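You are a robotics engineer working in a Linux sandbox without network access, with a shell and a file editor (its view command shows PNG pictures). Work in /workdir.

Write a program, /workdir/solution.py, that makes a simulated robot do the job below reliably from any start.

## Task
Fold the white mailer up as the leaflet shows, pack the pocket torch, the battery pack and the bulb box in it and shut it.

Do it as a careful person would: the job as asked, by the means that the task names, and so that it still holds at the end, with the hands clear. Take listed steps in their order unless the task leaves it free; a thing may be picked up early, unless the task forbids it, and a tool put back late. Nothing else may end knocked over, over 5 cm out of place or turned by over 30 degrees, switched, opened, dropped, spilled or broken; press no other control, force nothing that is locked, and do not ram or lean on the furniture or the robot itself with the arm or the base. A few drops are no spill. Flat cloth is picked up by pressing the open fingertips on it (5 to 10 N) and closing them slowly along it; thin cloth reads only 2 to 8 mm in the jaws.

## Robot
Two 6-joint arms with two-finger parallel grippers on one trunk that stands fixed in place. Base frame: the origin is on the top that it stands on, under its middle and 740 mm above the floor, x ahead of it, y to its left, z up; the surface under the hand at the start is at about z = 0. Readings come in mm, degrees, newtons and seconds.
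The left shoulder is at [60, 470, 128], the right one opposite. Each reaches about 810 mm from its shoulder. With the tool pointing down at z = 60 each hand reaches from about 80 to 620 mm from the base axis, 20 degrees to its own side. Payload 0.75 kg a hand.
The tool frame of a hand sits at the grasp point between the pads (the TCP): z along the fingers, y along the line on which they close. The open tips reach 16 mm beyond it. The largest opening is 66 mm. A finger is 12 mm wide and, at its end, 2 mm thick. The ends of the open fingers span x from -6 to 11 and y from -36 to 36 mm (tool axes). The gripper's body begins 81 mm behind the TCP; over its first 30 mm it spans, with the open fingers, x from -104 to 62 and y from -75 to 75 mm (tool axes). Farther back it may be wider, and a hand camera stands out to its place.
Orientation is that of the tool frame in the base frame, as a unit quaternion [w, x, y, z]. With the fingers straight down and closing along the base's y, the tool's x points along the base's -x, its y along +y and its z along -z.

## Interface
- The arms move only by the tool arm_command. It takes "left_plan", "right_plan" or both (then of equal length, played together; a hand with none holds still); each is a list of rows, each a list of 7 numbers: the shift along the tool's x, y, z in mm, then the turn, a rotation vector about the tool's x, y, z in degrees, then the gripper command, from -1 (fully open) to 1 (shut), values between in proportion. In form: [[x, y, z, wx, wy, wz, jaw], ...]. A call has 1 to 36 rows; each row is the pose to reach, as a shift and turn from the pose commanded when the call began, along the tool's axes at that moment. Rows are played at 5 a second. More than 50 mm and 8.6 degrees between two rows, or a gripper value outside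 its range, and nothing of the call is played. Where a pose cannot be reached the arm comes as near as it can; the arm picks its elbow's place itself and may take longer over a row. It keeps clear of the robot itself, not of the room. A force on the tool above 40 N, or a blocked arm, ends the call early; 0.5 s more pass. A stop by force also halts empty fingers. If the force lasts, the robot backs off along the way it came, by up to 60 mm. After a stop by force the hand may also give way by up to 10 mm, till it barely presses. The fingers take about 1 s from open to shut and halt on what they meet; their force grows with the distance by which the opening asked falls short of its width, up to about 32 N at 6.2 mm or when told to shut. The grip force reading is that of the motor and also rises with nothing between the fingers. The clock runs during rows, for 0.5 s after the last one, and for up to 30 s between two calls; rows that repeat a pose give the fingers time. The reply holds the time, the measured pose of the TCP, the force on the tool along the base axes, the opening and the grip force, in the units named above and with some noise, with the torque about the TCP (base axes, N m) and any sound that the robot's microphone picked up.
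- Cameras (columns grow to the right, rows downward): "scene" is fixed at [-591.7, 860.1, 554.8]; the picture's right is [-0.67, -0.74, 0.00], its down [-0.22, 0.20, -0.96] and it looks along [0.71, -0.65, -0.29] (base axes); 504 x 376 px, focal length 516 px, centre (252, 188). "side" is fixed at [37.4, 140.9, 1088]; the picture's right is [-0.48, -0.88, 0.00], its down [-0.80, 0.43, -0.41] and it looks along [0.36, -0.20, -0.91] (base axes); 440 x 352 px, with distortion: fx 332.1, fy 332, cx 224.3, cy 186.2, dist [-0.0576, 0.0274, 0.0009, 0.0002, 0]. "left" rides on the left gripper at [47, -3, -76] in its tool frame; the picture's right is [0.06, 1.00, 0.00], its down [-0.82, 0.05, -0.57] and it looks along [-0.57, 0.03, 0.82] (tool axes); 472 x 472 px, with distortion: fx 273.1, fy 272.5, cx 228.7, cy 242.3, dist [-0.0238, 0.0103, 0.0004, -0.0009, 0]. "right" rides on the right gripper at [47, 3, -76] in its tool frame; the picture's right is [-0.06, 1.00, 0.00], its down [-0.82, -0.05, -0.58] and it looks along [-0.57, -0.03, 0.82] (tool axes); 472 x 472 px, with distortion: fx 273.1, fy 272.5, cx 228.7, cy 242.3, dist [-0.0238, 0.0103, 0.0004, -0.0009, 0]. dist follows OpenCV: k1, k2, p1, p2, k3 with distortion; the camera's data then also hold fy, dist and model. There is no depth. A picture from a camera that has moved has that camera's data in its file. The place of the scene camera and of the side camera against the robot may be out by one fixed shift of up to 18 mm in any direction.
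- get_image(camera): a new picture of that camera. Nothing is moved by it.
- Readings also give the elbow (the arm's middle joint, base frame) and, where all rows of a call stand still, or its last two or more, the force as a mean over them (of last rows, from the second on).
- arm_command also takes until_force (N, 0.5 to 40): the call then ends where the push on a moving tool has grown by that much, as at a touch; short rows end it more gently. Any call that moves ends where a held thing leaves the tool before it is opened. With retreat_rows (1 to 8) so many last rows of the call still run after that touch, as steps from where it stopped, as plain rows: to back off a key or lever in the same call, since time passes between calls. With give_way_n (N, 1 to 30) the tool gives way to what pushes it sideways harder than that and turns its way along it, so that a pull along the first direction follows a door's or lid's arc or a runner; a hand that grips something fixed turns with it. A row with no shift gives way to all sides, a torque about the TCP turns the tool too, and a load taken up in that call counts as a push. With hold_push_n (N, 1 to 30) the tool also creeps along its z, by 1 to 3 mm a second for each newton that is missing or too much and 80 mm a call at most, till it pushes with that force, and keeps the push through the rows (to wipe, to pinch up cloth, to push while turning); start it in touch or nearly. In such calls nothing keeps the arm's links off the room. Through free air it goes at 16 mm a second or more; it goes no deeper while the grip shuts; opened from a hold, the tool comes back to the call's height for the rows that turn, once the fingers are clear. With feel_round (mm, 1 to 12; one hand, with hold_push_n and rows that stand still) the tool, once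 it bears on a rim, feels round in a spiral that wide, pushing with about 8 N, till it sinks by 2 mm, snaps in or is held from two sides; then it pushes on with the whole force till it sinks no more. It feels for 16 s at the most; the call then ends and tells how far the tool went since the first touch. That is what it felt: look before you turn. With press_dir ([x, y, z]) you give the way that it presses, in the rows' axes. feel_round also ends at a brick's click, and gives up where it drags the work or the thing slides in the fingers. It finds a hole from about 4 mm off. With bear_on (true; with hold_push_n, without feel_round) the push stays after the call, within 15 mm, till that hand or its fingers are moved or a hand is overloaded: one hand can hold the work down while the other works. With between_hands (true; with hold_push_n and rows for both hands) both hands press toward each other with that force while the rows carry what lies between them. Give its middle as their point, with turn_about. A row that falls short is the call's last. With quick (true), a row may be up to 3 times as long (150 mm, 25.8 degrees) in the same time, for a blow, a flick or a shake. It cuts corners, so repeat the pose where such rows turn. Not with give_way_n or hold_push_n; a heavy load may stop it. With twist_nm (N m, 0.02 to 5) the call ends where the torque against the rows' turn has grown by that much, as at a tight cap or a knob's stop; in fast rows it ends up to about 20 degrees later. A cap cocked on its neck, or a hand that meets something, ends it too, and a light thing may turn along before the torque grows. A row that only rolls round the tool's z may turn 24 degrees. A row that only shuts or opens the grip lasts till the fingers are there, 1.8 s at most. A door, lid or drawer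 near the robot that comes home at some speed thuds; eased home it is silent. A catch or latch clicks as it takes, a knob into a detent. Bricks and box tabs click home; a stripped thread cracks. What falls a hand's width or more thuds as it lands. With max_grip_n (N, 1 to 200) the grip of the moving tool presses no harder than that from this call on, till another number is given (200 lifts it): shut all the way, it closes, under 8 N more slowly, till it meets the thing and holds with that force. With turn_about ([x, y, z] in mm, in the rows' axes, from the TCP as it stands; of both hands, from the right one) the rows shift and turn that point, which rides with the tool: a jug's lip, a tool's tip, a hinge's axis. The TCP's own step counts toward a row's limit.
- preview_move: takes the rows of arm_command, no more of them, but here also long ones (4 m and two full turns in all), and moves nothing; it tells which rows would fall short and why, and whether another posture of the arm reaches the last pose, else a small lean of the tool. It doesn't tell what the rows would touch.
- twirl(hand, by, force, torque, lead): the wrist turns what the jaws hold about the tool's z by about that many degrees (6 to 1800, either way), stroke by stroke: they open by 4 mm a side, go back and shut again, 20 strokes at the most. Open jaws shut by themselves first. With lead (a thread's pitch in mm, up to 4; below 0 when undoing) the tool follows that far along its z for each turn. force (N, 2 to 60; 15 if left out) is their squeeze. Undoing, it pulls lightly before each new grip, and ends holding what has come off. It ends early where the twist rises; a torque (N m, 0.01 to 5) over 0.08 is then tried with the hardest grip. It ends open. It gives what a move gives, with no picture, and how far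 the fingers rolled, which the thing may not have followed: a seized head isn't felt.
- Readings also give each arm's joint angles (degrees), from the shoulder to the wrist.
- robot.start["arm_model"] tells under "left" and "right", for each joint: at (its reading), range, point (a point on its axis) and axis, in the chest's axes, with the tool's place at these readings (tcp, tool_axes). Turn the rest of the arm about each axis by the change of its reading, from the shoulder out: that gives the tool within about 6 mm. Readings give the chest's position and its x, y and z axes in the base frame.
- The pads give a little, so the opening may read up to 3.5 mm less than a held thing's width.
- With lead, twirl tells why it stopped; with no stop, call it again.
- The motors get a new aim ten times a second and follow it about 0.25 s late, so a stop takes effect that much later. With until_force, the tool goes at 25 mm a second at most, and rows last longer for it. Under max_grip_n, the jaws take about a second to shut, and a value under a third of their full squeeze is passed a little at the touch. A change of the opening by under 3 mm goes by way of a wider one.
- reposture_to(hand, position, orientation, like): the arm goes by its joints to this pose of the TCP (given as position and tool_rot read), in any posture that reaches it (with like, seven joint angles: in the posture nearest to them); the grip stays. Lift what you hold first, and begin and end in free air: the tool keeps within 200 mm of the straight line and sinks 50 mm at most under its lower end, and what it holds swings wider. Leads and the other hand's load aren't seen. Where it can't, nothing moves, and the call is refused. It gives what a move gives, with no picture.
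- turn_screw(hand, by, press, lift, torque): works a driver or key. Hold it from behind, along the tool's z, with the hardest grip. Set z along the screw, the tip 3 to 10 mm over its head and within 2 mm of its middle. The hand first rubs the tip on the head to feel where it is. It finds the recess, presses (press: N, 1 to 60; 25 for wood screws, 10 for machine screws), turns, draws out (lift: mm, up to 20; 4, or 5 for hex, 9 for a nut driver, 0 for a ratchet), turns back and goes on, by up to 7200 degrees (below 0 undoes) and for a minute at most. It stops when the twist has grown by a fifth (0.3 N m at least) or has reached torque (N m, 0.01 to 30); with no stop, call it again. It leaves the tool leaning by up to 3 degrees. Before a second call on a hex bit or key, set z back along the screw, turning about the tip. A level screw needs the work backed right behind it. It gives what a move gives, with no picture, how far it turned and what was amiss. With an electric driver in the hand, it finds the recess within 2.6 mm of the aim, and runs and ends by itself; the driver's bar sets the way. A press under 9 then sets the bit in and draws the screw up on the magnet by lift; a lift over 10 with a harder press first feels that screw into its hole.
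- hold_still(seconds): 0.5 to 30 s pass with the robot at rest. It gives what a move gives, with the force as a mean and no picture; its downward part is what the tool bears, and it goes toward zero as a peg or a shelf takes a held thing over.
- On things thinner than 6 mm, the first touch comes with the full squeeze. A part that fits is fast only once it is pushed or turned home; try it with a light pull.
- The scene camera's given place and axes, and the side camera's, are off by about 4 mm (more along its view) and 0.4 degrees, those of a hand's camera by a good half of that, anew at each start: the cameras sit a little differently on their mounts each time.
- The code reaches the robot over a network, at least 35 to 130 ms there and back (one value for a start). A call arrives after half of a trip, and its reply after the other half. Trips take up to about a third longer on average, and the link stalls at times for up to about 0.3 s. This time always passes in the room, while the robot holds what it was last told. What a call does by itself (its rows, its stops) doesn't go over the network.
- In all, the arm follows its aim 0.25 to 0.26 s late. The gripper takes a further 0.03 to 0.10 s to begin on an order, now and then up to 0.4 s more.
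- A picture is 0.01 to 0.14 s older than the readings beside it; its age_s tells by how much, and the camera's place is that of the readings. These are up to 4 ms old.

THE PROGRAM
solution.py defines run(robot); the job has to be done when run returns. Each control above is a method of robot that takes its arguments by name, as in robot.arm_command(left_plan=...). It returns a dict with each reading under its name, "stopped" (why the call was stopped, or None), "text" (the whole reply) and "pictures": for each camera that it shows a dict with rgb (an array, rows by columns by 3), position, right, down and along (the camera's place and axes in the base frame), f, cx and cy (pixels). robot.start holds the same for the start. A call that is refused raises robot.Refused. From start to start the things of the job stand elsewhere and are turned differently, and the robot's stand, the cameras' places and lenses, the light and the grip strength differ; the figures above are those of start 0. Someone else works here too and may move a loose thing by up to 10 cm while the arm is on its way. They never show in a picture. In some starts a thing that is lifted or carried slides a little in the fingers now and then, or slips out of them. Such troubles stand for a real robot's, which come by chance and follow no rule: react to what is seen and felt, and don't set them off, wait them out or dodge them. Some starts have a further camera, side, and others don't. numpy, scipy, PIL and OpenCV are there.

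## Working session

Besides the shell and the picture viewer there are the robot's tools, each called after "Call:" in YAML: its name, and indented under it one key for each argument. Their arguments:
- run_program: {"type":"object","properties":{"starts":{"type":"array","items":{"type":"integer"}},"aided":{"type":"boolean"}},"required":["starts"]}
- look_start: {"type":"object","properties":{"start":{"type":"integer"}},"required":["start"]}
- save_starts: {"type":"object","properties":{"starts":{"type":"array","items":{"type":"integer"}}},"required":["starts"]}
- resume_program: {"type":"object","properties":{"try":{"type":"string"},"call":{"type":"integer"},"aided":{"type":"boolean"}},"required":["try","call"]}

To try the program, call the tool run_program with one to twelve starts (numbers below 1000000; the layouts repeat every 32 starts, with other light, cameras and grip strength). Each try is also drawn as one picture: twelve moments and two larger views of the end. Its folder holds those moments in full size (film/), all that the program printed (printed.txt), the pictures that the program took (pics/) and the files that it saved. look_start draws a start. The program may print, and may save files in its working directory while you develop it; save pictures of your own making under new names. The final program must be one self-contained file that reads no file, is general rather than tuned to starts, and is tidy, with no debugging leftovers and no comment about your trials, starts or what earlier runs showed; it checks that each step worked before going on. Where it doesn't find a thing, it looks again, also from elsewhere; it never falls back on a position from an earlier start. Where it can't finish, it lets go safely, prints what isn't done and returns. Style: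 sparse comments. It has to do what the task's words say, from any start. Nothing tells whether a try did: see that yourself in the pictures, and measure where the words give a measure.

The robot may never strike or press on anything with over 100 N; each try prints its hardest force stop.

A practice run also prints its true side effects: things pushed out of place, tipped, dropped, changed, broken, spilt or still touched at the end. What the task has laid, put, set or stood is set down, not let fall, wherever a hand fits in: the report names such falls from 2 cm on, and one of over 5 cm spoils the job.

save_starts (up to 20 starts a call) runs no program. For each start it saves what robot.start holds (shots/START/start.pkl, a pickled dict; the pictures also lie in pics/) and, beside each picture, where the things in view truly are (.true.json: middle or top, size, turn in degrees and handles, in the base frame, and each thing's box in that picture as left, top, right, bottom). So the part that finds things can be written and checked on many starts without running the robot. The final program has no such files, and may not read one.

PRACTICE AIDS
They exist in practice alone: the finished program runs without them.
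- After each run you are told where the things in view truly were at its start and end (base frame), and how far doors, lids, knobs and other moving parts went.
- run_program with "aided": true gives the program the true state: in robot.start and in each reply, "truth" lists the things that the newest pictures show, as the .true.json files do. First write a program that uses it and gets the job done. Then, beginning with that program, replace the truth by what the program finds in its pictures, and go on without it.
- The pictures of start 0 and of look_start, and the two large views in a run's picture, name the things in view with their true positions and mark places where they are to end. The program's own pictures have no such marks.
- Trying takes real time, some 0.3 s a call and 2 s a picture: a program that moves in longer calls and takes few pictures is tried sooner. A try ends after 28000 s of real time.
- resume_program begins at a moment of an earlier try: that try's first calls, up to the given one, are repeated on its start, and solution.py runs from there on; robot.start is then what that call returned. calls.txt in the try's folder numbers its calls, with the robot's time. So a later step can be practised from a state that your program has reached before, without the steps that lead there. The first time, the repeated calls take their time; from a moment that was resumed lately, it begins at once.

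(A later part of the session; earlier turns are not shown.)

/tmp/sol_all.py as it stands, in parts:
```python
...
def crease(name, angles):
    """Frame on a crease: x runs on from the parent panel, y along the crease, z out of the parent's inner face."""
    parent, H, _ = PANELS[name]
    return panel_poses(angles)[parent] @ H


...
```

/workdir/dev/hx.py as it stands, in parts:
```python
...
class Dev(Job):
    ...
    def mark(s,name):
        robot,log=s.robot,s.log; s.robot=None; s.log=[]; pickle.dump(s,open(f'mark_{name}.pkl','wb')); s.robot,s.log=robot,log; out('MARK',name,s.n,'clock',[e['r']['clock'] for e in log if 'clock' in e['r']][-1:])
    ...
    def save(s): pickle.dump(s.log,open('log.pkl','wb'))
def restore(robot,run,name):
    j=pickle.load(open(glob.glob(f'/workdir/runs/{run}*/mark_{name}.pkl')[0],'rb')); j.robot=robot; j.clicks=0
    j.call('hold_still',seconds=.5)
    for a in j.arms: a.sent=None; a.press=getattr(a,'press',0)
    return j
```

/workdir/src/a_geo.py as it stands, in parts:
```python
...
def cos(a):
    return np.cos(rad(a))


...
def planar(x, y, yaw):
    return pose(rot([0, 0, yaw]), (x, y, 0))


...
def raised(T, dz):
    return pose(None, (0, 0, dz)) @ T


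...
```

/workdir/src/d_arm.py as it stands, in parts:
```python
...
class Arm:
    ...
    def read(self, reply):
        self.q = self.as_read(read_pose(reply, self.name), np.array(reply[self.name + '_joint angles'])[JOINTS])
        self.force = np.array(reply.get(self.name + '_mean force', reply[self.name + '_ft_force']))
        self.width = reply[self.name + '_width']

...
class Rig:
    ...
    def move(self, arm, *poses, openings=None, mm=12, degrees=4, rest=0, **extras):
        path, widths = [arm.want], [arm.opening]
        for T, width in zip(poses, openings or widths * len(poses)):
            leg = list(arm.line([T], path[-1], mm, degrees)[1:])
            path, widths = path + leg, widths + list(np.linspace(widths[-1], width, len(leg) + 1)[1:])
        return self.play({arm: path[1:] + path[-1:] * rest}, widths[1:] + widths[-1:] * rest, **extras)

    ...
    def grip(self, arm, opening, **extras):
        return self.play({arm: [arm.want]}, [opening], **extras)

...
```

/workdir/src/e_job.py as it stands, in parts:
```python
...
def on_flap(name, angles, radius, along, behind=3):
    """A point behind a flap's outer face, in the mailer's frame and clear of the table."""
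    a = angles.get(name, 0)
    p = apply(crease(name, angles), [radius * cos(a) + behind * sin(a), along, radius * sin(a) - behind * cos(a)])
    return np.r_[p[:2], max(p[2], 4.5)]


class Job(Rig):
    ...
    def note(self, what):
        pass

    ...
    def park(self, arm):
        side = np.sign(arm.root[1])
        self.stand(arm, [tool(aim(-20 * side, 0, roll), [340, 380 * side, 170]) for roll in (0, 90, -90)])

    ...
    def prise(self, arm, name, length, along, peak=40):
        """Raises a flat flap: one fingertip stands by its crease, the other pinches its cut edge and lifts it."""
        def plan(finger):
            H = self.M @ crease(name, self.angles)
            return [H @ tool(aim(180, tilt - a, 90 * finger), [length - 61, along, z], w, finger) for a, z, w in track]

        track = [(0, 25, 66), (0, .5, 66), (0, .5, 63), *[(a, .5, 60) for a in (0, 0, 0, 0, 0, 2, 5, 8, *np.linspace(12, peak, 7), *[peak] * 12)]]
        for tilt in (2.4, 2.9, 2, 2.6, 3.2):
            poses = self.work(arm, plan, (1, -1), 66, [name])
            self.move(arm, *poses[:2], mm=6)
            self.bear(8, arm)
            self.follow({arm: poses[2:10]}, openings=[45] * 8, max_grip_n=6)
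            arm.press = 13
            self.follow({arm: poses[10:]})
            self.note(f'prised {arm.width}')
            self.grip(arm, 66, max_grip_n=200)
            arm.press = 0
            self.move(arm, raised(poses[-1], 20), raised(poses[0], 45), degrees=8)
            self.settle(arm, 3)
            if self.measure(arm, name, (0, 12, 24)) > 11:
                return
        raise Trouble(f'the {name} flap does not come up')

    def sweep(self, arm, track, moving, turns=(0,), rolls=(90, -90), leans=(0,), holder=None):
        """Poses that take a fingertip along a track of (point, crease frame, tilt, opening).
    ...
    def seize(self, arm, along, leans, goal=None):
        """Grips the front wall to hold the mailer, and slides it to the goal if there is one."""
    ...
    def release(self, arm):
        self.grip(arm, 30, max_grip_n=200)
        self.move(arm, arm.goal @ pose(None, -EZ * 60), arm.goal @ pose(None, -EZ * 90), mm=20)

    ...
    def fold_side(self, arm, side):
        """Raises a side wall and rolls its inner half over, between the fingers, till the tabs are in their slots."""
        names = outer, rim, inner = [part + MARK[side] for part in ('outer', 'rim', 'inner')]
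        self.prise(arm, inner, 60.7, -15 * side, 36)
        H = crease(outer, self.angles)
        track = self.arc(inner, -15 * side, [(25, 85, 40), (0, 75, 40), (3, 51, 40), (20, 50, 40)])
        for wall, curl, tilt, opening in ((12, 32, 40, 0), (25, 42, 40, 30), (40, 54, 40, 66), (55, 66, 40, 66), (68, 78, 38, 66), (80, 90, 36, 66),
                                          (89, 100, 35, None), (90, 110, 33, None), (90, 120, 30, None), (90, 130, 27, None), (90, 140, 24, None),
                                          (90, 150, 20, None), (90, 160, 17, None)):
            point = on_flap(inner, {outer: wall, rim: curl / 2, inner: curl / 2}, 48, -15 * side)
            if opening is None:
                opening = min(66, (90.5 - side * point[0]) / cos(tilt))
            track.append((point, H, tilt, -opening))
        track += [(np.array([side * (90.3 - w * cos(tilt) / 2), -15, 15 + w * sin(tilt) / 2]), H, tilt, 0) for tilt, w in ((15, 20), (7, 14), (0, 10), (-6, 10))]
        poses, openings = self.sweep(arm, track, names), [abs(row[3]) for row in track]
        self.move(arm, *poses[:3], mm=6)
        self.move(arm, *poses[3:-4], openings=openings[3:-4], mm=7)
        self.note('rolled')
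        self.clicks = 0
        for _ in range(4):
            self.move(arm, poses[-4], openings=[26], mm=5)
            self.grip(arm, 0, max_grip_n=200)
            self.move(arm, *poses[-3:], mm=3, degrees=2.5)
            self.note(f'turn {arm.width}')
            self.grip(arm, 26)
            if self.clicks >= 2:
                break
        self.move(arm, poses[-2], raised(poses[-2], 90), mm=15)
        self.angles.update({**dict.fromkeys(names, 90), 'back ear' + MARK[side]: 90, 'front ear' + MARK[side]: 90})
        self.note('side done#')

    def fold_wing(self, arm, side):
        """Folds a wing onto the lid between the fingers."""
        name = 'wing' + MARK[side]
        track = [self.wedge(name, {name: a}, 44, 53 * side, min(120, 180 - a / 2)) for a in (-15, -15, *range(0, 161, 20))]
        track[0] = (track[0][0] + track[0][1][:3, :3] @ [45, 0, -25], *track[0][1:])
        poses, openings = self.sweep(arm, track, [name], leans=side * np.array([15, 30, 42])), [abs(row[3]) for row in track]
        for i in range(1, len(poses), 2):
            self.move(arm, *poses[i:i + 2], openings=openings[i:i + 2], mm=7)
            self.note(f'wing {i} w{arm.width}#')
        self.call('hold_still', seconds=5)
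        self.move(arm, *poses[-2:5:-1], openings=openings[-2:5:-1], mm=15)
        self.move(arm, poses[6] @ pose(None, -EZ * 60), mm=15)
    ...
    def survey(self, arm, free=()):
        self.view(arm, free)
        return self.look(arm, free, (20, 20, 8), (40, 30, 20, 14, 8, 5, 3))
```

View /workdir/pics/a.png

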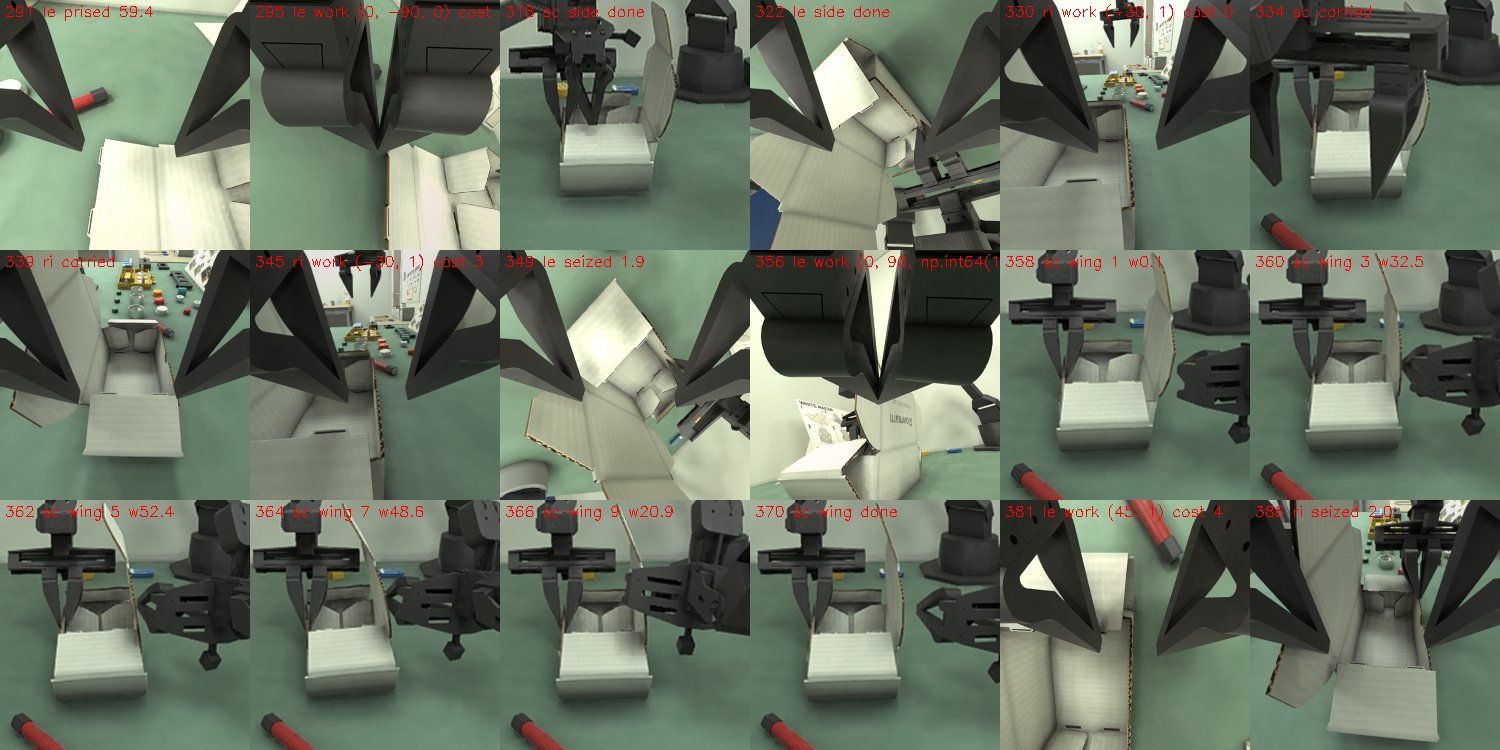

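```bash
cd /workdir; grep -n -B12 -A6 'click' runs/032*/dbg.txt | cut -c1-170; cat dev/ta.py; cat dev/lg.py; ls pics | head -50; ls runs/032*/
```

```text
69-223 side 9 w66.3: i-=36 o-=90 r-=59 M(4,-5,0) r(-64,-16,47) e(0,-1,1) F(-4,3,2)
70-225 side 11 w59.4: r-=79 M(4,-5,0) r(-64,-16,33) e(1,-1,2) F(-4,3,1)
71-227 side 13 w44.7: i-=46 o-=89 r-=89 M(4,-5,0) r(-68,-17,25) e(2,-1,2) F(-4,3,3)
72-229 side 15 w29.7: i-=66 M(4,-4,0) r(-74,-16,19) e(2,-1,2) F(-3,2,2)
73-230 open 26.8: i-=73 M(4,-3,0) r(-78,-15,18) e(3,0,1) F(-3,3,1)
74-232 shut 21.5: i-=75 M(3,-4,0) r(-78,-15,18) e(3,0,1) F(-3,2,2)
75-233 turn 18.3: i-=86 r-=82 M(3,-4,0) r(-79,-15,20) e(4,0,4) F(-4,3,4)
76-234 turn 13.3: i-=105 o-=90 r-=69 M(3,-4,0) r(-81,-15,21) e(4,0,6) F(-11,8,6)
77-235 turn 8.8: i-=104 r-=77 M(4,-4,0) r(-84,-16,20) e(2,-1,6) F(-7,5,8)
78-237 eased 26.0: i-=102 M(4,-4,0) r(-84,-15,15) e(1,0,0) F(-5,3,3)
79-238 open 26.0: M(4,-4,0) r(-81,-16,17) e(0,-1,-1) F(4,-3,-2)
80-240 shut 16.0: r-=79 M(3,-4,0) r(-81,-15,17) e(0,0,0) F(6,-4,-1)
81:  241 !!  heard: click, click
82-241 turn 9.3: i-=98 r-=83 M(3,-3,0) r(-84,-15,16) e(-1,0,0) F(-7,5,3)
83-242 turn 8.2: M(3,-3,0) r(-85,-15,16) e(1,0,1) F(-4,4,2)
84-243 turn 9.0: M(3,-4,0) r(-85,-16,15) e(1,-1,1) F(-7,4,1)
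85-245 eased 26.0: M(3,-4,0) r(-85,-16,15) e(1,-1,1) F(-5,3,1)
86-246 open 26.0: M(3,-4,0) r(-81,-16,17) e(0,-1,-1) F(5,-3,-2)
87-248 shut 16.0: M(3,-4,0) r(-81,-16,17) e(0,-1,0) F(5,-4,0)
import sys
from hx import *
run=sorted(glob.glob('/workdir/runs/'+sys.argv[1]+'*'))[-1]; L=pickle.load(open(run+'/log.pkl','rb'))
for e in L:
    if int(sys.argv[2])<=e['n']<=int(sys.argv[3]):
        r=e['r']; I=inv(e['M'])
        print(e['n'],e['name'][:3],r.get('clock'),' '.join(f'{SH(k)}={v:.0f}' for k,v in sorted(tangles(r).items()) if abs(v)>1),*[f"{h[0]}{S(apply(I@a['T'],[4,0,16]))} w{a['width']:.0f} F{S(I[:3,:3]@r[h+'_ft_force'])}" for h,a in e['arms'].items() if h+'_ft_force' in r])
import sys
from hx import *
run=sorted(glob.glob('/workdir/runs/'+sys.argv[1]+'*'))[-1]; L=pickle.load(open(run+'/log.pkl','rb'))
for e in L:
    r=e['r']
    if not int(sys.argv[2])<=e['n']<=int(sys.argv[3]) or 'left_position' not in r: continue
    I=inv(e['M']); o=f"{e['n']} {e['name'][:3]} {e['tag'][:12]}"
    for h,a in e['arms'].items():
        if len(sys.argv)>4 and h[0]!=sys.argv[4]: continue
        o+=f" | {h[0]} {apply(I@a['T'],[4,0,16])} F{S(I[:3,:3]@r[h+'_ft_force'])} q{S(a['q'])} dq{a['want']-a['q']} w{a['width']:.0f}"
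    m=truth(r); print(o,S(apply(I,m['centre'])) if m else '',r['stopped'] or '')
a.png
b.png
c.png
side0.png
side1.png
calls.txt
dbg.txt
film
film.png
log.pkl
mark_back.pkl
mark_ears.pkl
mark_front.pkl
mark_turned.pkl
pics
printed.txt
solution.py
```

```bash
cd /workdir; sed -n 50,70p runs/032*/dbg.txt | cut -c1-150; echo; grep -h -E "side [0-9]|prised.* i[-+]=" runs/031*/dbg.txt | cut -c1-150 | head -24; python3 dev/ta.py 034 231 242 | cut -c1-200
```

```text
177 seized 2.1: M(5,2,-1) l(43,-51,42) e(-2,1,1) F(5,3,2)
177 work (0, 90) cost 18: M(5,2,-1)
182 look 41 0.55 : M(4,-3,0)
185 ear over: be-=141 M(4,-4,0) r(-57,24,19) e(0,-3,1) F(-4,3,1)
187 ear done: be-=81 M(4,-4,0) r(-138,10,49) e(1,-1,0) F(2,-4,-2)
187 work (0, 90) cost 14: M(4,-4,0)
190 look 16 0.38 : M(4,-4,0)
193 ear over: fe-=146 M(3,-3,0) r(-55,-26,19) e(2,1,-1) F(-3,3,1)
195 ear done: fe-=84 M(3,-3,0) r(-138,-16,49) e(1,1,-2) F(3,-3,-4)
MARK ears 196 clock [337.2]
196 work 1 cost 26: M(3,-3,0)
201 look 31 0.79 : M(2,-1,0)
205 prised 62.3: fe-=86 i-=33 r-=4 M(2,-1,0) r(-185,-16,22) e(-2,-1,3) F(-8,5,13)
208 look 22 0.59 inner-~13 [17 23]: fe-=84 i-=13 r-=-0 M(1,0,1)
208 work (0, 90) cost 14: M(1,0,1)
214 look 53 0.49 : M(3,-2,0)
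217 side 3 w0.0: i-=30 o-=9 r-=11 M(4,-5,0) r(-194,-18,50) e(-2,-3,1) F(-2,-1,-2)
219 side 5 w65.8: i-=35 o-=43 M(4,-5,0) r(-165,-17,77) e(0,-2,1) F(-3,-1,-2)
221 side 7 w66.3: back=83 be-=89 fe-=89 i-=29 o-=88 r-=8 M(4,-5,0) r(-98,-16,76) e(0,-1,0) F(-4,4,1)
223 side 9 w66.3: i-=36 o-=90 r-=59 M(4,-5,0) r(-64,-16,47) e(0,-1,1) F(-4,3,2)
225 side 11 w59.4: r-=79 M(4,-5,0) r(-64,-16,33) e(1,-1,2) F(-4,3,1)

193 prised 61.1: fe-=86 i-=30 r-=6 M(3,-2,0) r(-185,-17,22) e(-2,-1,3) F(-7,4,15)
203 prised 60.4: i-=43 r-=3 M(-1,-7,-2) r(-187,-16,21) e(-4,-1,3) F(-9,4,12)
213 side 3 w0.0: i-=30 o-=11 r-=6 M(4,-2,0) r(-195,-16,49) e(-2,-1,0) F(-1,-1,-5)
215 side 5 w65.9: i-=41 o-=39 r-=12 M(4,-2,0) r(-166,-16,75) e(-2,-1,0) F(-2,1,-3)
217 side 7 w66.1: be-=83 i-=58 o-=72 M(4,-2,0) r(-97,-16,77) e(0,-1,2) F(-4,3,2)
219 side 9 w63.1: be-=90 i-=84 o-=90 M(4,-2,0) r(-64,-17,51) e(-1,-2,2) F(-4,3,1)
221 side 11 w51.0: i-=106 M(4,-2,0) r(-64,-17,42) e(1,-2,3) F(-5,4,1)
223 side 13 w44.4: i-=126 r-=9 M(4,-2,0) r(-68,-17,34) e(1,-2,2) F(-5,3,2)
225 side 15 w30.3: r-=25 M(4,-2,0) r(-73,-17,28) e(0,0,0) F(-2,1,0)
228 side 17 w22.3: r-=34 M(4,-3,0) r(-76,-18,27) e(8,-3,11) F(8,-4,7)
252 prised 46.9: i+=28 r+=8 M(-7,2,0) l(182,-16,27) e(-1,-1,9) F(11,6,17)
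264 prised 58.9: i+=38 r+=1 M(1,2,-1) l(185,-14,22) e(2,1,4) F(10,5,15)
276 side 3 w0.1: front=78 i+=32 o+=8 r+=9 M(-1,-1,0) l(194,-16,48) e(1,-1,-1) F(3,0,-4)
278 side 5 w65.7: i+=40 o+=39 r+=13 M(-1,-1,0) l(166,-16,75) e(2,0,0) F(6,3,1)
280 side 7 w66.0: be+=87 i+=36 o+=85 r+=11 M(-1,-1,0) l(97,-17,79) e(-1,-2,3) F(6,3,2)
282 side 9 w62.8: be+=103 fe+=109 i+=45 o+=94 r+=46 M(-1,-1,0) l(63,-17,52) e(0,-2,3) F(6,2,2)
284 side 11 w53.0: be+=95 fe+=92 i+=57 o+=90 r+=60 M(-1,-1,0) l(64,-16,43) e(-1,-1,4) F(7,4,1)
286 side 13 w41.0: be+=92 fe+=90 i+=80 r+=56 M(-1,-1,0) l(68,-16,37) e(-2,-1,6) F(4,0,3)
288 side 15 w41.6: be+=89 i+=92 o+=88 r+=49 M(-2,-1,0) l(73,-16,38) e(0,0,0) F(6,4,0)
291 side 17 w20.2: i+=113 r+=46 M(-2,-2,0) l(76,-18,36) e(-8,-3,19) F(-7,-3,10)
231 get None back=76 be+=80 front=90 fe+=73 fe-=89 i-=14
232 arm 385.6 back=76 be+=80 front=90 fe+=72 fe-=89 i-=13 l(39,-58,49) w2 F(4,0,7) r(-218,-18,2) w0 F(-10,6,4)
233 arm 393.9 back=77 be+=80 be-=90 front=90 fe+=72 fe-=89 i-=64 o-=89 r-=63 l(39,-59,49) w2 F(1,0,6) r(-67,-17,28) w53 F(-5,3,2)
234 arm 395.5 back=77 be+=80 be-=89 front=90 fe+=72 fe-=89 i-=95 o-=89 r-=60 l(39,-59,49) w2 F(1,1,1) r(-75,-17,19) w31 F(2,0,0)
235 rep 396.8 back=77 be+=80 be-=89 front=91 fe+=72 fe-=89 i-=101 o-=89 r-=58 l(40,-60,49) w2 F(1,0,0) r(-77,-20,20) w27 F(0,0,-4)
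236 arm 398.1 back=77 be+=80 be-=89 front=90 fe+=71 fe-=89 i-=100 o-=89 r-=56 l(40,-60,49) w2 F(1,0,0) r(-76,-17,18) w30 F(-4,1,3)
237 arm 399.4 back=77 be+=80 be-=89 front=90 fe+=71 fe-=89 i-=106 o-=89 r-=55 l(39,-59,49) w2 F(0,0,0) r(-78,-16,18) w27 F(1,0,-3)
238 arm 400.4 back=77 be+=80 be-=90 front=90 fe+=71 fe-=90 i-=115 o-=90 r-=57 l(39,-59,49) w2 F(1,0,0) r(-82,-16,17) w16 F(-1,0,0)
239 arm 403.0 back=78 be+=80 be-=90 front=90 fe+=71 fe-=90 i-=121 o-=90 r-=58 l(40,-60,49) w2 F(1,1,1) r(-85,-17,15) w9 F(-5,3,1)
240 arm 404.0 back=78 be+=80 be-=90 front=90 fe+=71 fe-=90 i-=118 o-=90 r-=49 l(39,-59,49) w2 F(1,1,0) r(-82,-15,16) w26 F(-3,3,1)
241 arm 405.8 back=78 be+=80 be-=89 front=90 fe+=71 fe-=90 i-=113 o-=90 r-=48 l(39,-58,49) w2 F(-1,0,0) r(-79,-14,19) w26 F(6,-4,-2)
242 arm 406.7 back=78 be+=80 be-=90 front=91 fe+=71 fe-=90 i-=121 o-=90 r-=51 l(39,-59,49) w2 F(0,1,1) r(-82,-15,17) w16 F(5,-3,1)
```

```bash
cd /workdir; cat > dev/ed.py <<'E'
D='/workdir/src/d_arm.py'; J='/workdir/src/e_job.py'; C='/workdir/src/c_see.py'; B='/workdir/src/b_model.py'; A='/workdir/src/a_geo.py'
def sub(f,a,b,n=1):
    s=open(f).read(); assert a in s,(f,a); open(f,'w').write(s.replace(a,b,n))
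def span(f,a,b,new):
    s=open(f).read(); i=s.index(a); k=s.index(b,i+1) if b else len(s); open(f,'w').write(s[:i]+new+s[k:])
E
cd dev; python3 - <<'E'
from ed import *
span(J,"        for wall, curl, tilt, opening in ((12","        self.angles.update({**dict.fromkeys(names, 90)",'''        for wall, curl, radius, tilt, opening in (
                (12, 32, 48, 40, 0), (25, 42, 46, 40, 30), (45, 45, 42, 40, 66), (65, 45, 36, 40, 66), (85, 45, 28, 40, 66),
                (90, 60, 28, 40, 66), (90, 80, 33, 38, 66), (90, 100, 39, 35, None), (90, 115, 43, 31, None),
                (90, 130, 46, 27, None), (90, 145, 49, 22, None), (90, 160, 51, 15, None)):
            point = on_flap(inner, {outer: wall, rim: curl / 2, inner: curl / 2}, radius, -15 * side)
            if opening is None:
                opening = min(66, (90.5 - side * point[0]) / cos(tilt))
            track.append((point, H, tilt, -opening))
        track += [(np.array([side * (90 - w * cos(tilt) / 2), -15, z]), H, tilt, 0) for tilt, w, z in ((7, 20, 24), (0, 10, 24), (0, 10, 14))]
        poses, openings = self.sweep(arm, track, names), [abs(row[3]) for row in track]
        self.move(arm, *poses[:3], mm=6)
        self.move(arm, *poses[3:-3], openings=openings[3:-3], mm=7)
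        self.note('rolled')
        self.clicks = 0
        self.move(arm, *poses[-3:-1], openings=[22, 16], mm=4, degrees=3)
        for squeeze in (6, 7, 8, 9):
            self.grip(arm, 0, max_grip_n=squeeze)
            self.note(f'pinch {arm.width}')
            for arm.press in (squeeze, 2.2 * squeeze):
                self.move(arm, poses[-1], mm=5, rest=1)
                self.note(f'push {arm.width}')
            arm.press = 0
            self.grip(arm, 20)
            self.move(arm, poses[-2], mm=5)
            self.note('eased')
            if self.clicks >= 2:
                break
        self.grip(arm, 26, max_grip_n=200)
        self.move(arm, raised(poses[-2], 85), mm=15)
''')
E
cat > x2.py <<'E'
from hx import *
def run(robot):
    j=restore(robot,'034','ears'); L,R=j.arms
    try:
        j.fold_side(R,-1)
        if j.clicks<2: return
        j.survey(R); j.release(L); j.park(L); j.seize(R,-30,(-30,-45)); j.survey(L)
        j.fold_side(L,1)
        if j.clicks<2: return
        j.survey(L); j.park(L); j.release(R); j.angles.update(back=90,front=90)
        j.seize(R,-30,(-30,-45),planar(320,0,90)); j.release(R); j.survey(R,{'lid':15,'tuck':10});  j.park(R); j.mark('sides')
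        j.seize(R,-30,(-30,-45)); j.survey(L,{'lid':10}); j.fold_wing(L,1); j.park(L); j.release(R); j.park(R)
    finally: j.save()
E
cd ..; ./mk.sh x2; cd dev; WHY=22 TOP=1 python3 fk.py x2 2 'shut,wing,ear,turn,push,eas,pin' | cut -c1-170
```

```text
      0 fast 5 room 46 q5 45 clear 2 at 18/31 sph2 2 vs (-84,-24,60) q(37,3,125,2,50,34)
216 work 1 cost 29:
223 prised 66.2: r(-183,-15,19) e(0,0,0) F(-2,3,0)
225 work (0, 90, 0) cost 3:
232 rolled: r(-76,-15,15) e(0,0,0) F(-2,3,0)
256 side done: r(-85,-15,109) e(0,0,0) F(-2,3,0)
time 58 cpu 0
```

Call:
resume_program:
  try: "034_start2"
  call: 215
  aided: true

```text
start 2: the program ran to its end; ended at 442 s after 54 calls; force stops 0; side effects: mailer front is still touched; mailer right front ear is still touched; picture: runs/035_start2/film.png
truly, at the start (base frame, mm): white mailer middle [247.0, -228.0, 2.0], turned -22.0 degrees; pocket torch middle [390.0, 185.0, 9.0], turned -54.0 degrees; white mailer inside top [249.0, -225.0, 3.0], turned -22.0 degrees; battery pack middle [231.0, -447.0, 8.0], turned 1.0 degrees; bulb box middle [353.0, -453.0, 8.0], turned 112.0 degrees; white mailer tuck flap middle [340.0, -2.0, 2.0], turned to -0.0 degrees (shut 90.0, open 0.0); white mailer lid middle [311.0, -74.0, 2.0], turned to -0.0 degrees (shut 90.0, open 0.0); white mailer left lid wing middle [218.0, -36.0, 2.0], turned to 0.0 degrees (shut 90.0, open 0.0); white mailer back wall middle [279.0, -150.0, 2.0], turned to -0.0 degrees (shut 90.0, open 0.0); white mailer left back ear middle [179.0, -111.0, 2.0], turned to 0.0 degrees (shut 90.0, open 0.0); white mailer right lid wing middle [403.0, -112.0, 2.0], turned to 0.0 degrees (shut 90.0, open 0.0); white mailer right front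 ear middle [316.0, -346.0, 2.0], turned to -0.0 degrees (shut 90.0, open 0.0); white mailer right back ear middle [379.0, -193.0, 2.0], turned to 0.0 degrees (shut 90.0, open 0.0); white mailer right inner wall middle [422.0, -300.0, 2.0], turned to 0.0 degrees (shut 90.0, open 0.0); white mailer right wall top middle [391.0, -287.0, 2.0], turned to 0.0 degrees (shut 90.0, open 0.0); white mailer right outer wall middle [358.0, -274.0, 2.0], turned to -0.0 degrees (shut 90.0, open 0.0)
truly, at the end (base frame, mm): white mailer middle [294.0, -82.0, 2.0], turned 91.0 degrees; pocket torch middle [390.0, 185.0, 9.0], turned -54.0 degrees; white mailer inside top [290.0, -82.0, 3.0], turned 91.0 degrees; battery pack middle [231.0, -447.0, 8.0], turned 1.0 degrees; bulb box middle [353.0, -453.0, 8.0], turned 112.0 degrees; white mailer right front ear middle [324.0, 12.0, 32.0], turned to 68.9 degrees (shut 90.0, open 0.0); white mailer front wall middle [346.0, -81.0, 33.0], turned to 90.2 degrees (shut 90.0, open 0.0); white mailer left inner wall middle [295.0, -182.0, 73.0], turned to 70.6 degrees (shut 90.0, open 0.0); white mailer left wall top middle [295.0, -209.0, 56.0], turned to 30.8 degrees (shut 90.0, open 0.0); white mailer left lid wing middle [221.0, -182.0, 114.0], turned to 0.1 degrees (shut 90.0, open 0.0); white mailer left front ear middle [324.0, -167.0, 32.0], turned to 89.4 degrees (shut 90.0, open 0.0); white mailer right back ear middle [257.0, 7.0, 35.0], turned to 78.9 degrees (shut 90.0, open 0.0); white mailer right outer wall middle [293.0, 38.0, 2.0], turned to 0.7 degrees (shut 90.0, open 0.0); white mailer left back ear middle [259.0, -169.0, 36.0], turned to 86.0 degrees (shut 90.0, open 0.0); white mailer left outer wall middle [295.0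, -190.0, 27.0], turned to 51.8 degrees (shut 90.0, open 0.0); white mailer lid middle [220.0, -82.0, 114.0], turned to 0.3 degrees (shut 90.0, open 0.0)
truly, parts that move: white mailer tuck flap turns from 90 (shut) to 0 (open) degrees: -0 at the start, -0 to 20.1 on the way, 20 at the end; white mailer lid turns from 90 (shut) to 0 (open) degrees: -0 at the start, -0 to 0.9 on the way, 0.3 at the end; white mailer left lid wing turns from 90 (shut) to 0 (open) degrees: 0 at the start, 0 to 0.1 on the way, 0.1 at the end; white mailer back wall turns from 90 (shut) to 0 (open) degrees: -0 at the start, -0 to 87.9 on the way, 79 at the end; white mailer left back ear turns from 90 (shut) to 0 (open) degrees: 0 at the start, -12.9 to 149.8 on the way, 86 at the end; white mailer right lid wing turns from 90 (shut) to 0 (open) degrees: 0 at the start, 0 to 0.1 on the way, 0.1 at the end; white mailer right front ear turns from 90 (shut) to 0 (open) degrees: -0 at the start, -0 to 73.1 on the way, 68.9 at the end; white mailer right back ear turns from 90 (shut) to 0 (open) degrees: 0 at the start, -12.9 to 138 on the way, 78.9 at the end
```

```bash
cd /workdir; cat runs/035*/dbg.txt | cut -c1-150
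```

```text
216 work 1 cost 29: front=90 M(1,0,1)
221 look 32 0.76 : M(1,0,1)
225 prised 63.0: i-=34 r-=3 M(1,0,1) r(-184,-15,22) e(-1,0,3) F(-9,6,18)
228 look 51 0.65 inner-~11 [30 45]: i-=14 r-=0 M(1,-4,0)
228 work 1 cost 26: M(1,-4,0)
231 look 31 0.74 : M(1,-4,0)
235 prised 58.7: i-=48 r-=2 M(1,-4,0) r(-185,-17,20) e(-2,-1,2) F(-7,3,13)
238 look 57 0.66 inner-~17 [32 45]: i-=22 r-=-0 M(0,-4,-1)
238 work (0, 90, 0) cost 3: M(0,-4,-1)
242 look 43 0.39 : fe+=72 M(0,-5,-1)
245 rolled: be-=90 i-=128 o-=90 r-=30 M(2,-6,-1) r(-78,-20,19) e(-2,-5,4) F(-9,4,10)
247 pinch 15.9: i-=122 o+=2 r-=48 M(-2,-4,-1) t3 r(-86,-17,23) e(-1,-2,-1) F(-4,2,-2)
248 push 15.4: o+=1 M(0,-4,-1) r(-85,-17,15) e(0,-1,1) F(0,-3,11)
249 push 15.4: M(0,-4,-1) r(-85,-17,14) e(0,-1,0) F(0,-2,11)
251 eased: r-=42 M(-2,-4,-1) r(-84,-14,24) e(1,1,0) F(2,-1,-2)
252 pinch 19.3: fe+=70 M(-1,-5,-1) r(-84,-16,26) e(1,-1,2) F(0,-1,-1)
253 push 15.1: r-=50 M(-1,-5,-1) r(-86,-15,15) e(-1,0,1) F(-1,-1,9)
254 push 13.3: r-=52 M(-1,-5,-1) r(-87,-15,11) e(-2,0,-3) F(0,-1,9)
256 eased: i-=120 r-=44 M(-1,-5,-1) r(-83,-14,23) e(2,1,-1) F(1,0,0)
257 pinch 15.5: i-=123 r-=48 M(-1,-5,0) r(-85,-15,23) e(0,0,-1) F(0,0,0)
258 push 11.9: r-=54 M(-1,-6,0) r(-87,-15,14) e(-2,0,0) F(-2,-2,11)
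259 push 10.4: back=79 r-=56 M(-1,-6,0) r(-88,-15,11) e(-2,0,-3) F(-1,-2,10)
261 eased: i-=119 r-=46 M(-1,-6,0) r(-83,-14,24) e(2,1,0) F(1,0,-4)
262 pinch 13.3: i-=123 r-=51 M(-1,-6,0) r(-86,-15,23) e(-1,0,-1) F(0,-1,0)
263 push 9.5: r-=57 M(0,-6,0) r(-87,-15,14) e(-2,0,0) F(-2,-1,12)
264 push 9.1: i-=121 r-=59 M(0,-6,0) r(-88,-15,11) e(-3,0,-3) F(-1,-1,13)
266 eased: i-=118 r-=48 M(-1,-6,0) r(-83,-15,24) e(2,0,0) F(1,0,-4)
269 side done: be-=86 i-=71 o-=52 r-=31 M(-1,-6,0) r(-82,-14,108) e(3,1,-1) F(0,0,-4)
```

```bash
cd /workdir/dev; python3 - <<'E'
from ed import *
span(J,"        for wall, curl, radius, tilt, opening in (","        self.angles.update({**dict.fromkeys(names, 90)",'''        for wall, top, flap, radius, tilt, opening in (
                (12, 8, 24, 48, 40, 0), (25, 10, 30, 44, 40, 30), (45, 10, 30, 34, 40, 66), (65, 10, 30, 22, 40, 66),
                (85, 10, 30, 10, 40, 66), (90, 25, 25, 8, 40, 66), (90, 50, 25, 10, 40, 66), (90, 75, 25, 13, 40, 66),
                (90, 100, 25, 18, 40, 66), (90, 95, 40, 31, 32, None), (90, 90, 55, 42, 24, None), (90, 85, 72, 49, 16, None)):
            point = on_flap(inner, {outer: wall, rim: top, inner: flap}, radius, -20 * side)
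            if opening is None:
                opening = min(66, (90.5 - side * point[0]) / cos(tilt))
            track.append((point, H, tilt, -opening))
        track += [(np.array([side * (90 - w * cos(tilt) / 2), -20, z]), H, tilt, 0) for tilt, w, z in ((7, 20, 20), (0, 10, 20), (0, 10, 12))]
        poses, openings = self.sweep(arm, track, names), [abs(row[3]) for row in track]
        self.move(arm, *poses[:3], mm=6)
        self.move(arm, *poses[3:8], openings=openings[3:8], mm=7)
        for i in range(8, 16):
            self.move(arm, poses[i], openings=[openings[i]], mm=4, rest=15 * (i == 12))
            self.note(f'roll {i}')
        self.clicks = 0
        self.move(arm, *poses[-3:-1], openings=[22, 16], mm=4, degrees=3)
        for squeeze in (6, 8, 10, 12):
            self.grip(arm, 0, max_grip_n=200)
            self.note(f'pinch {arm.width}')
            self.grip(arm, 0, max_grip_n=squeeze)
            for arm.press in (squeeze, 2 * squeeze):
                self.move(arm, poses[-1], mm=5, rest=1)
                self.note(f'push {arm.width}')
            arm.press = 0
            self.grip(arm, 20, max_grip_n=200)
            self.move(arm, poses[-2], mm=5)
            self.note('eased')
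            if self.clicks >= 2:
                break
        self.grip(arm, 26)
        self.move(arm, raised(poses[-2], 85), mm=15)
''')
sub(J,"track = self.arc(inner, -15 * side,","track = self.arc(inner, -20 * side,")
sub(J,"(0, 12, 24)) > 11:","(0, 12, 24)) > 9.5:")
E
WHY=22 TOP=1 python3 fk.py x2 2 'shut,wing,ear,turn,push,eas,pin,roll' | cut -c1-170
```

```text
      0 fast 5 room 46 q5 45 clear 2 at 18/31 sph2 2 vs (-84,-24,60) q(37,3,125,2,50,34)
216 work 1 cost 29:
223 prised 66.2: r(-183,-15,19) e(0,0,0) F(-2,3,0)
225 work (0, 90, 0) cost 6:
267 side done: r(-85,-20,105) e(0,0,0) F(-2,3,0)
time 69 cpu 0
```

Call:
resume_program:
  try: "034_start2"
  call: 215
  aided: true

```text
start 2: the program ran to its end; ended at 440 s after 57 calls; force stops 2, the hardest at 40 N; side effects: mailer front is still touched; picture: runs/036_start2/film.png
truly, at the start (base frame, mm): white mailer middle [247.0, -228.0, 2.0], turned -22.0 degrees; pocket torch middle [390.0, 185.0, 9.0], turned -54.0 degrees; white mailer inside top [249.0, -225.0, 3.0], turned -22.0 degrees; battery pack middle [231.0, -447.0, 8.0], turned 1.0 degrees; bulb box middle [353.0, -453.0, 8.0], turned 112.0 degrees; white mailer tuck flap middle [340.0, -2.0, 2.0], turned to -0.0 degrees (shut 90.0, open 0.0); white mailer lid middle [311.0, -74.0, 2.0], turned to -0.0 degrees (shut 90.0, open 0.0); white mailer left lid wing middle [218.0, -36.0, 2.0], turned to 0.0 degrees (shut 90.0, open 0.0); white mailer back wall middle [279.0, -150.0, 2.0], turned to -0.0 degrees (shut 90.0, open 0.0); white mailer left back ear middle [179.0, -111.0, 2.0], turned to 0.0 degrees (shut 90.0, open 0.0); white mailer right lid wing middle [403.0, -112.0, 2.0], turned to 0.0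 degrees (shut 90.0, open 0.0); white mailer right front ear middle [316.0, -346.0, 2.0], turned to -0.0 degrees (shut 90.0, open 0.0); white mailer right back ear middle [379.0, -193.0, 2.0], turned to 0.0 degrees (shut 90.0, open 0.0); white mailer right inner wall middle [422.0, -300.0, 2.0], turned to 0.0 degrees (shut 90.0, open 0.0); white mailer right wall top middle [391.0, -287.0, 2.0], turned to 0.0 degrees (shut 90.0, open 0.0); white mailer right outer wall middle [358.0, -274.0, 2.0], turned to -0.0 degrees (shut 90.0, open 0.0)
truly, at the end (base frame, mm): white mailer middle [301.0, -79.0, 3.0], turned 92.0 degrees; pocket torch middle [390.0, 185.0, 9.0], turned -54.0 degrees; white mailer inside top [297.0, -79.0, 4.0], turned 92.0 degrees; battery pack middle [231.0, -447.0, 8.0], turned 1.0 degrees; white mailer right front ear middle [329.0, 15.0, 32.0], turned to 71.0 degrees (shut 90.0, open 0.0); white mailer left inner wall middle [305.0, -176.0, 69.0], turned to 78.7 degrees (shut 90.0, open 0.0); white mailer front wall middle [354.0, -77.0, 34.0], turned to 89.9 degrees (shut 90.0, open 0.0); white mailer left lid wing middle [244.0, -179.0, 118.0], turned to -1.2 degrees (shut 90.0, open 0.0); white mailer left wall top middle [306.0, -206.0, 58.0], turned to 33.6 degrees (shut 90.0, open 0.0); white mailer left front ear middle [334.0, -163.0, 34.0], turned to 89.1 degrees (shut 90.0, open 0.0); white mailer left back ear middle [273.0, -165.0, 36.0], turned to 89.1 degrees (shut 90.0, open 0.0); white mailer left outer wall middle [305.0, -187.0, 30.0], turned to 51.9 degrees (shut 90.0, open 0.0); white mailer right back ear middle [267.0, 10.0, 33.0], turned to 78.9 degrees (shut 90.0, open 0.0); white mailer right outer wall middle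 [297.0, 41.0, 2.0], turned to 1.0 degrees (shut 90.0, open 0.0); white mailer lid middle [241.0, -79.0, 117.0], turned to -1.1 degrees (shut 90.0, open 0.0); white mailer back wall middle [247.0, -81.0, 35.0], turned to 86.6 degrees (shut 90.0, open 0.0)
truly, parts that move: white mailer tuck flap turns from 90 (shut) to 0 (open) degrees: -0 at the start, -0 to 20 on the way, 20 at the end; white mailer lid turns from 90 (shut) to 0 (open) degrees: -0 at the start, -1.1 to 0.5 on the way, -1.1 at the end; white mailer left lid wing turns from 90 (shut) to 0 (open) degrees: 0 at the start, -3.6 to 0.1 on the way, -1.2 at the end; white mailer back wall turns from 90 (shut) to 0 (open) degrees: -0 at the start, -0 to 91.9 on the way, 86.6 at the end; white mailer left back ear turns from 90 (shut) to 0 (open) degrees: 0 at the start, 0 to 159.7 on the way, 89.1 at the end; white mailer right lid wing turns from 90 (shut) to 0 (open) degrees: 0 at the start, 0 to 0.1 on the way, 0.1 at the end; white mailer right front ear turns from 90 (shut) to 0 (open) degrees: -0 at the start, -0 to 73.1 on the way, 71 at the end; white mailer right back ear turns from 90 (shut) to 0 (open) degrees: 0 at the start, 0 to 79 on the way, 78.9 at the end
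```

```bash
cd /workdir; cat runs/036*/dbg.txt | cut -c1-150
```

```text
216 work 1 cost 29: front=90 M(1,0,1)
221 look 32 0.74 : M(1,0,1)
225 prised 63.9: fe-=95 i-=34 r-=4 M(1,0,1) r(-184,-15,22) e(0,0,3) F(-8,6,19)
228 look 43 0.65 inner-~12 [23 34]: fe-=89 i-=14 r-=-0 M(1,-4,0)
228 work (0, 90, 0) cost 6: M(1,-4,0)
232 look 46 0.49 : M(1,-4,0)
235 roll 8: fe+=72 i-=86 o-=50 r-=14 M(2,-6,0) r(-117,-22,60) e(-2,-2,0) F(-4,3,2)
236 roll 9: i-=90 o-=56 M(2,-6,0) r(-107,-23,58) e(-1,-3,1) F(-3,3,2)
237 roll 10: i-=96 o-=59 r-=12 M(2,-6,0) r(-100,-22,53) e(0,-1,0) F(-4,3,2)
238 roll 11: be-=90 i-=102 o-=63 M(2,-6,0) r(-93,-22,47) e(1,-2,2) F(-4,4,4)
239 roll 12: be-=112 o-=72 r-=10 M(2,-6,0) r(-83,-22,43) e(7,-2,9) F(1,0,12)
240 roll 13: back=92 be-=160 i-=110 o-=85 r-=1 w-=-4 M(3,-7,0) r(-72,-24,46) e(2,-3,12) F(-14,10,18)
241 roll 14: i-=112 lid=-0 r-=-2 M(6,-11,0) r(-68,-27,49) e(4,-7,25) F(-20,13,31)
  242 !! stopped in row 2 (right hand): the force on the tool passed its limit at 40 N (the readings are from after the stop); the commanded pose is n
242 roll 15: o-=86 M(6,-11,0) r(-68,-28,50) e(0,0,0) F(-2,0,6)
  244 !! stopped in row 10 (right hand): the force on the tool passed its limit at 40 N (the readings are from after the stop); the commanded pose is 
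246 pinch 13.9: back=88 be-=90 i-=141 o-=90 r-=11 w-=-1 M(12,-18,-1) t1 r(-73,-34,51) e(-7,-5,-2) F(-7,2,0)
248 push 12.4: i-=124 r-=50 M(7,-14,0) r(-79,-23,17) e(6,-3,5) F(-1,1,6)
249 push 11.3: i-=123 r-=54 M(7,-14,0) r(-80,-22,14) e(5,-2,2) F(2,1,7)
251 eased: i-=126 r-=44 M(5,-13,1) r(-81,-20,21) e(4,0,1) F(3,-2,-4)
252 pinch 8.9: r-=53 M(5,-13,1) r(-82,-20,21) e(3,0,1) F(2,-2,-1)
254 push 8.8: i-=120 r-=60 M(5,-13,1) r(-83,-19,16) e(2,1,4) F(1,-1,13)
255 push 8.7: M(5,-13,1) r(-82,-19,13) e(3,1,1) F(2,-2,12)
257 eased: i-=122 r-=48 M(4,-13,1) r(-82,-19,20) e(3,1,0) F(2,-1,-3)
258 pinch 8.5: i-=124 r-=55 M(4,-13,1) r(-83,-19,21) e(2,1,1) F(1,-1,-2)
260 push 8.8: i-=119 r-=60 M(6,-14,1) r(-82,-20,17) e(3,1,5) F(0,-1,16)
261 push 8.9: M(6,-14,1) r(-82,-20,12) e(3,0,0) F(2,-2,14)
263 eased: i-=122 r-=49 M(4,-14,2) r(-82,-19,19) e(3,1,-1) F(1,-1,-4)
264 pinch 8.5: r-=56 M(5,-15,1) t1 r(-82,-20,20) e(3,0,0) F(2,-2,-1)
266 push 8.7: i-=119 r-=60 M(6,-15,1) r(-82,-20,17) e(3,0,5) F(-1,-1,17)
267 push 8.8: M(6,-15,1) r(-82,-20,13) e(3,0,1) F(1,-2,19)
269 eased: i-=122 r-=49 M(4,-14,2) r(-82,-18,20) e(3,2,0) F(2,0,-3)
272 side done: i-=79 o-=52 r-=34 M(3,-13,2) t1 r(-83,-17,105) e(2,3,0) F(0,0,-3)
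```

```bash
cd /workdir/dev; python3 - <<'E'
from ed import *
span(J,"        H = crease(outer, self.angles)\n        track = self.arc(inner","        self.angles.update({**dict.fromkeys(names, 90)",'''        H = crease(outer, self.angles)

        def row(wall, top, flap, radius, tilt, opening):
            point = on_flap(inner, {outer: wall, rim: top, inner: flap}, radius, -20 * side)
            return point, H, tilt, -(min(66, (90.5 - side * point[0]) / cos(tilt)) if opening is None else opening)

        rise = [(0, 0, 25, 85, 40, 0), (0, 0, 0, 75, 40, 0), (0, 0, 3, 51, 40, 0), (0, 0, 20, 50, 40, 0), (12, 8, 24, 49, 40, 0),
                *[(wall, 8, 26, 49, 42, 0) for wall in (25, 40, 55, 70, 82, 93)]]
        leave = [(wall, 0, 10, 49, 48, 0) for wall in (70, 45, 20)]
        roll = [(20, 3, 15, 8, 52, 0), (40, 3, 15, 8, 52, 0), (55, 3, 15, 8, 48, 20), (70, 3, 15, 8, 44, 50), (88, 3, 15, 8, 40, 66),
                (90, 25, 18, 9, 40, 66), (90, 50, 20, 11, 40, 66), (90, 75, 22, 14, 40, 66), (90, 100, 25, 19, 40, 66)]
        lower = [(90, 95, 40, 31, 32, None), (90, 90, 55, 42, 24, None), (90, 85, 72, 47, 17, None)]
        track = [row(*r) for r in rise + leave + roll + lower]
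        track += [(np.array([side * (90.3 - w * cos(tilt) / 2), -20, 15 + w * sin(tilt) / 2]), H, tilt, 0)
                  for tilt, w in ((15, 20), (7, 14), (0, 10), (-6, 10))]
        poses, openings = self.sweep(arm, track, names), [abs(r[3]) for r in track]
        cuts = np.cumsum([0, len(rise), len(leave) + len(roll), len(lower)])
        self.move(arm, *poses[:11], mm=8, rest=15)
        self.note('risen')
        self.move(arm, *poses[11:15], mm=12)
        self.note('left')
        self.move(arm, *poses[15:19], openings=openings[15:19], mm=7)
        self.note('again')
        for i in range(19, 26):
            self.move(arm, poses[i], openings=[openings[i]], mm=4, rest=15 * (i == 22))
            self.note(f'roll {i}')
        self.clicks = 0
        for _ in range(4):
            self.move(arm, poses[-4], openings=[26], mm=5)
            self.grip(arm, 0, max_grip_n=200)
            self.move(arm, *poses[-3:], mm=3, degrees=2.5)
            self.note(f'turn {arm.width}')
            self.grip(arm, 26)
            self.note('eased')
            if self.clicks >= 2:
                break
        self.move(arm, poses[-2], raised(poses[-2], 90), mm=15)
''')
E
WHY=22 TOP=1 python3 fk.py x2 2 'shut,wing,ear,turn,push,eas,pin,roll' | cut -c1-170
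```

```text
      0 fast 5 room 46 q5 45 clear 2 at 18/31 sph2 2 vs (-84,-24,60) q(37,3,125,2,50,34)
216 work 1 cost 29:
223 prised 66.2: r(-183,-15,19) e(0,0,0) F(-2,3,0)
225 work (0, 90, 0) cost 6:
231 risen: r(-57,-20,112) e(0,0,0) F(-2,3,0)
232 left: r(-162,-20,28) e(0,0,0) F(-2,3,0)
233 again: r(-116,-20,59) e(0,0,0) F(-2,3,0)
258 side done: r(-85,-20,105) e(0,0,0) F(-2,3,0)
time 77 cpu 0
```

Call:
resume_program:
  try: "034_start2"
  call: 215
  aided: true

```text
start 2: the program ran to its end; ended at 447 s after 50 calls; force stops 0; side effects: mailer front is still touched; picture: runs/037_start2/film.png
truly, at the start (base frame, mm): white mailer middle [247.0, -228.0, 2.0], turned -22.0 degrees; pocket torch middle [390.0, 185.0, 9.0], turned -54.0 degrees; white mailer inside top [249.0, -225.0, 3.0], turned -22.0 degrees; battery pack middle [231.0, -447.0, 8.0], turned 1.0 degrees; bulb box middle [353.0, -453.0, 8.0], turned 112.0 degrees; white mailer tuck flap middle [340.0, -2.0, 2.0], turned to -0.0 degrees (shut 90.0, open 0.0); white mailer lid middle [311.0, -74.0, 2.0], turned to -0.0 degrees (shut 90.0, open 0.0); white mailer left lid wing middle [218.0, -36.0, 2.0], turned to 0.0 degrees (shut 90.0, open 0.0); white mailer back wall middle [279.0, -150.0, 2.0], turned to -0.0 degrees (shut 90.0, open 0.0); white mailer left back ear middle [179.0, -111.0, 2.0], turned to 0.0 degrees (shut 90.0, open 0.0); white mailer right lid wing middle [403.0, -112.0, 2.0], turned to 0.0 degrees (shut 90.0, open 0.0); white mailer right front ear middle [316.0, -346.0, 2.0], turned to -0.0 degrees (shut 90.0, open 0.0); white mailer right back ear middle [379.0, -193.0, 2.0], turned to 0.0 degrees (shut 90.0, open 0.0); white mailer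 right inner wall middle [422.0, -300.0, 2.0], turned to 0.0 degrees (shut 90.0, open 0.0); white mailer right wall top middle [391.0, -287.0, 2.0], turned to 0.0 degrees (shut 90.0, open 0.0); white mailer right outer wall middle [358.0, -274.0, 2.0], turned to -0.0 degrees (shut 90.0, open 0.0)
truly, at the end (base frame, mm): white mailer middle [297.0, -82.0, 3.0], turned 91.0 degrees; pocket torch middle [390.0, 185.0, 9.0], turned -54.0 degrees; white mailer inside top [293.0, -83.0, 5.0], turned 91.0 degrees; battery pack middle [231.0, -447.0, 8.0], turned 1.0 degrees; white mailer right front ear middle [325.0, 12.0, 31.0], turned to 70.2 degrees (shut 90.0, open 0.0); white mailer left inner wall middle [299.0, -180.0, 72.0], turned to 69.0 degrees (shut 90.0, open 0.0); white mailer front wall middle [349.0, -81.0, 34.0], turned to 90.3 degrees (shut 90.0, open 0.0); white mailer left wall top middle [300.0, -209.0, 58.0], turned to 38.6 degrees (shut 90.0, open 0.0); white mailer left lid wing middle [228.0, -182.0, 117.0], turned to 0.1 degrees (shut 90.0, open 0.0); white mailer left front ear middle [328.0, -166.0, 35.0], turned to 89.4 degrees (shut 90.0, open 0.0); white mailer left outer wall middle [300.0, -190.0, 30.0], turned to 51.7 degrees (shut 90.0, open 0.0); white mailer right back ear middle [259.0, 7.0, 35.0], turned to 78.9 degrees (shut 90.0, open 0.0); white mailer left back ear middle [264.0, -169.0, 38.0], turned to 86.0 degrees (shut 90.0, open 0.0); white mailer right outer wall middle [294.0, 38.0, 2.0], turned to 1.1 degrees (shut 90.0, open 0.0); white mailer lid middle [226.0, -82.0, 116.0], turned to 0.4 degrees (shut 90.0, open 0.0); white mailer back wall middle [239.0, -83.0, 34.0], turned to 80.5 degrees (shut 90.0, open 0.0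)
truly, parts that move: white mailer tuck flap turns from 90 (shut) to 0 (open) degrees: -0 at the start, -0 to 20 on the way, 20 at the end; white mailer lid turns from 90 (shut) to 0 (open) degrees: -0 at the start, -0 to 0.5 on the way, 0.4 at the end; white mailer left lid wing turns from 90 (shut) to 0 (open) degrees: 0 at the start, 0 to 0.1 on the way, 0.1 at the end; white mailer back wall turns from 90 (shut) to 0 (open) degrees: -0 at the start, -0 to 80.7 on the way, 80.5 at the end; white mailer left back ear turns from 90 (shut) to 0 (open) degrees: 0 at the start, 0 to 96.9 on the way, 86 at the end; white mailer right lid wing turns from 90 (shut) to 0 (open) degrees: 0 at the start, 0 to 0.1 on the way, 0.1 at the end; white mailer right front ear turns from 90 (shut) to 0 (open) degrees: -0 at the start, -0 to 73.1 on the way, 70.2 at the end; white mailer right back ear turns from 90 (shut) to 0 (open) degrees: 0 at the start, 0 to 79 on the way, 78.9 at the end
```

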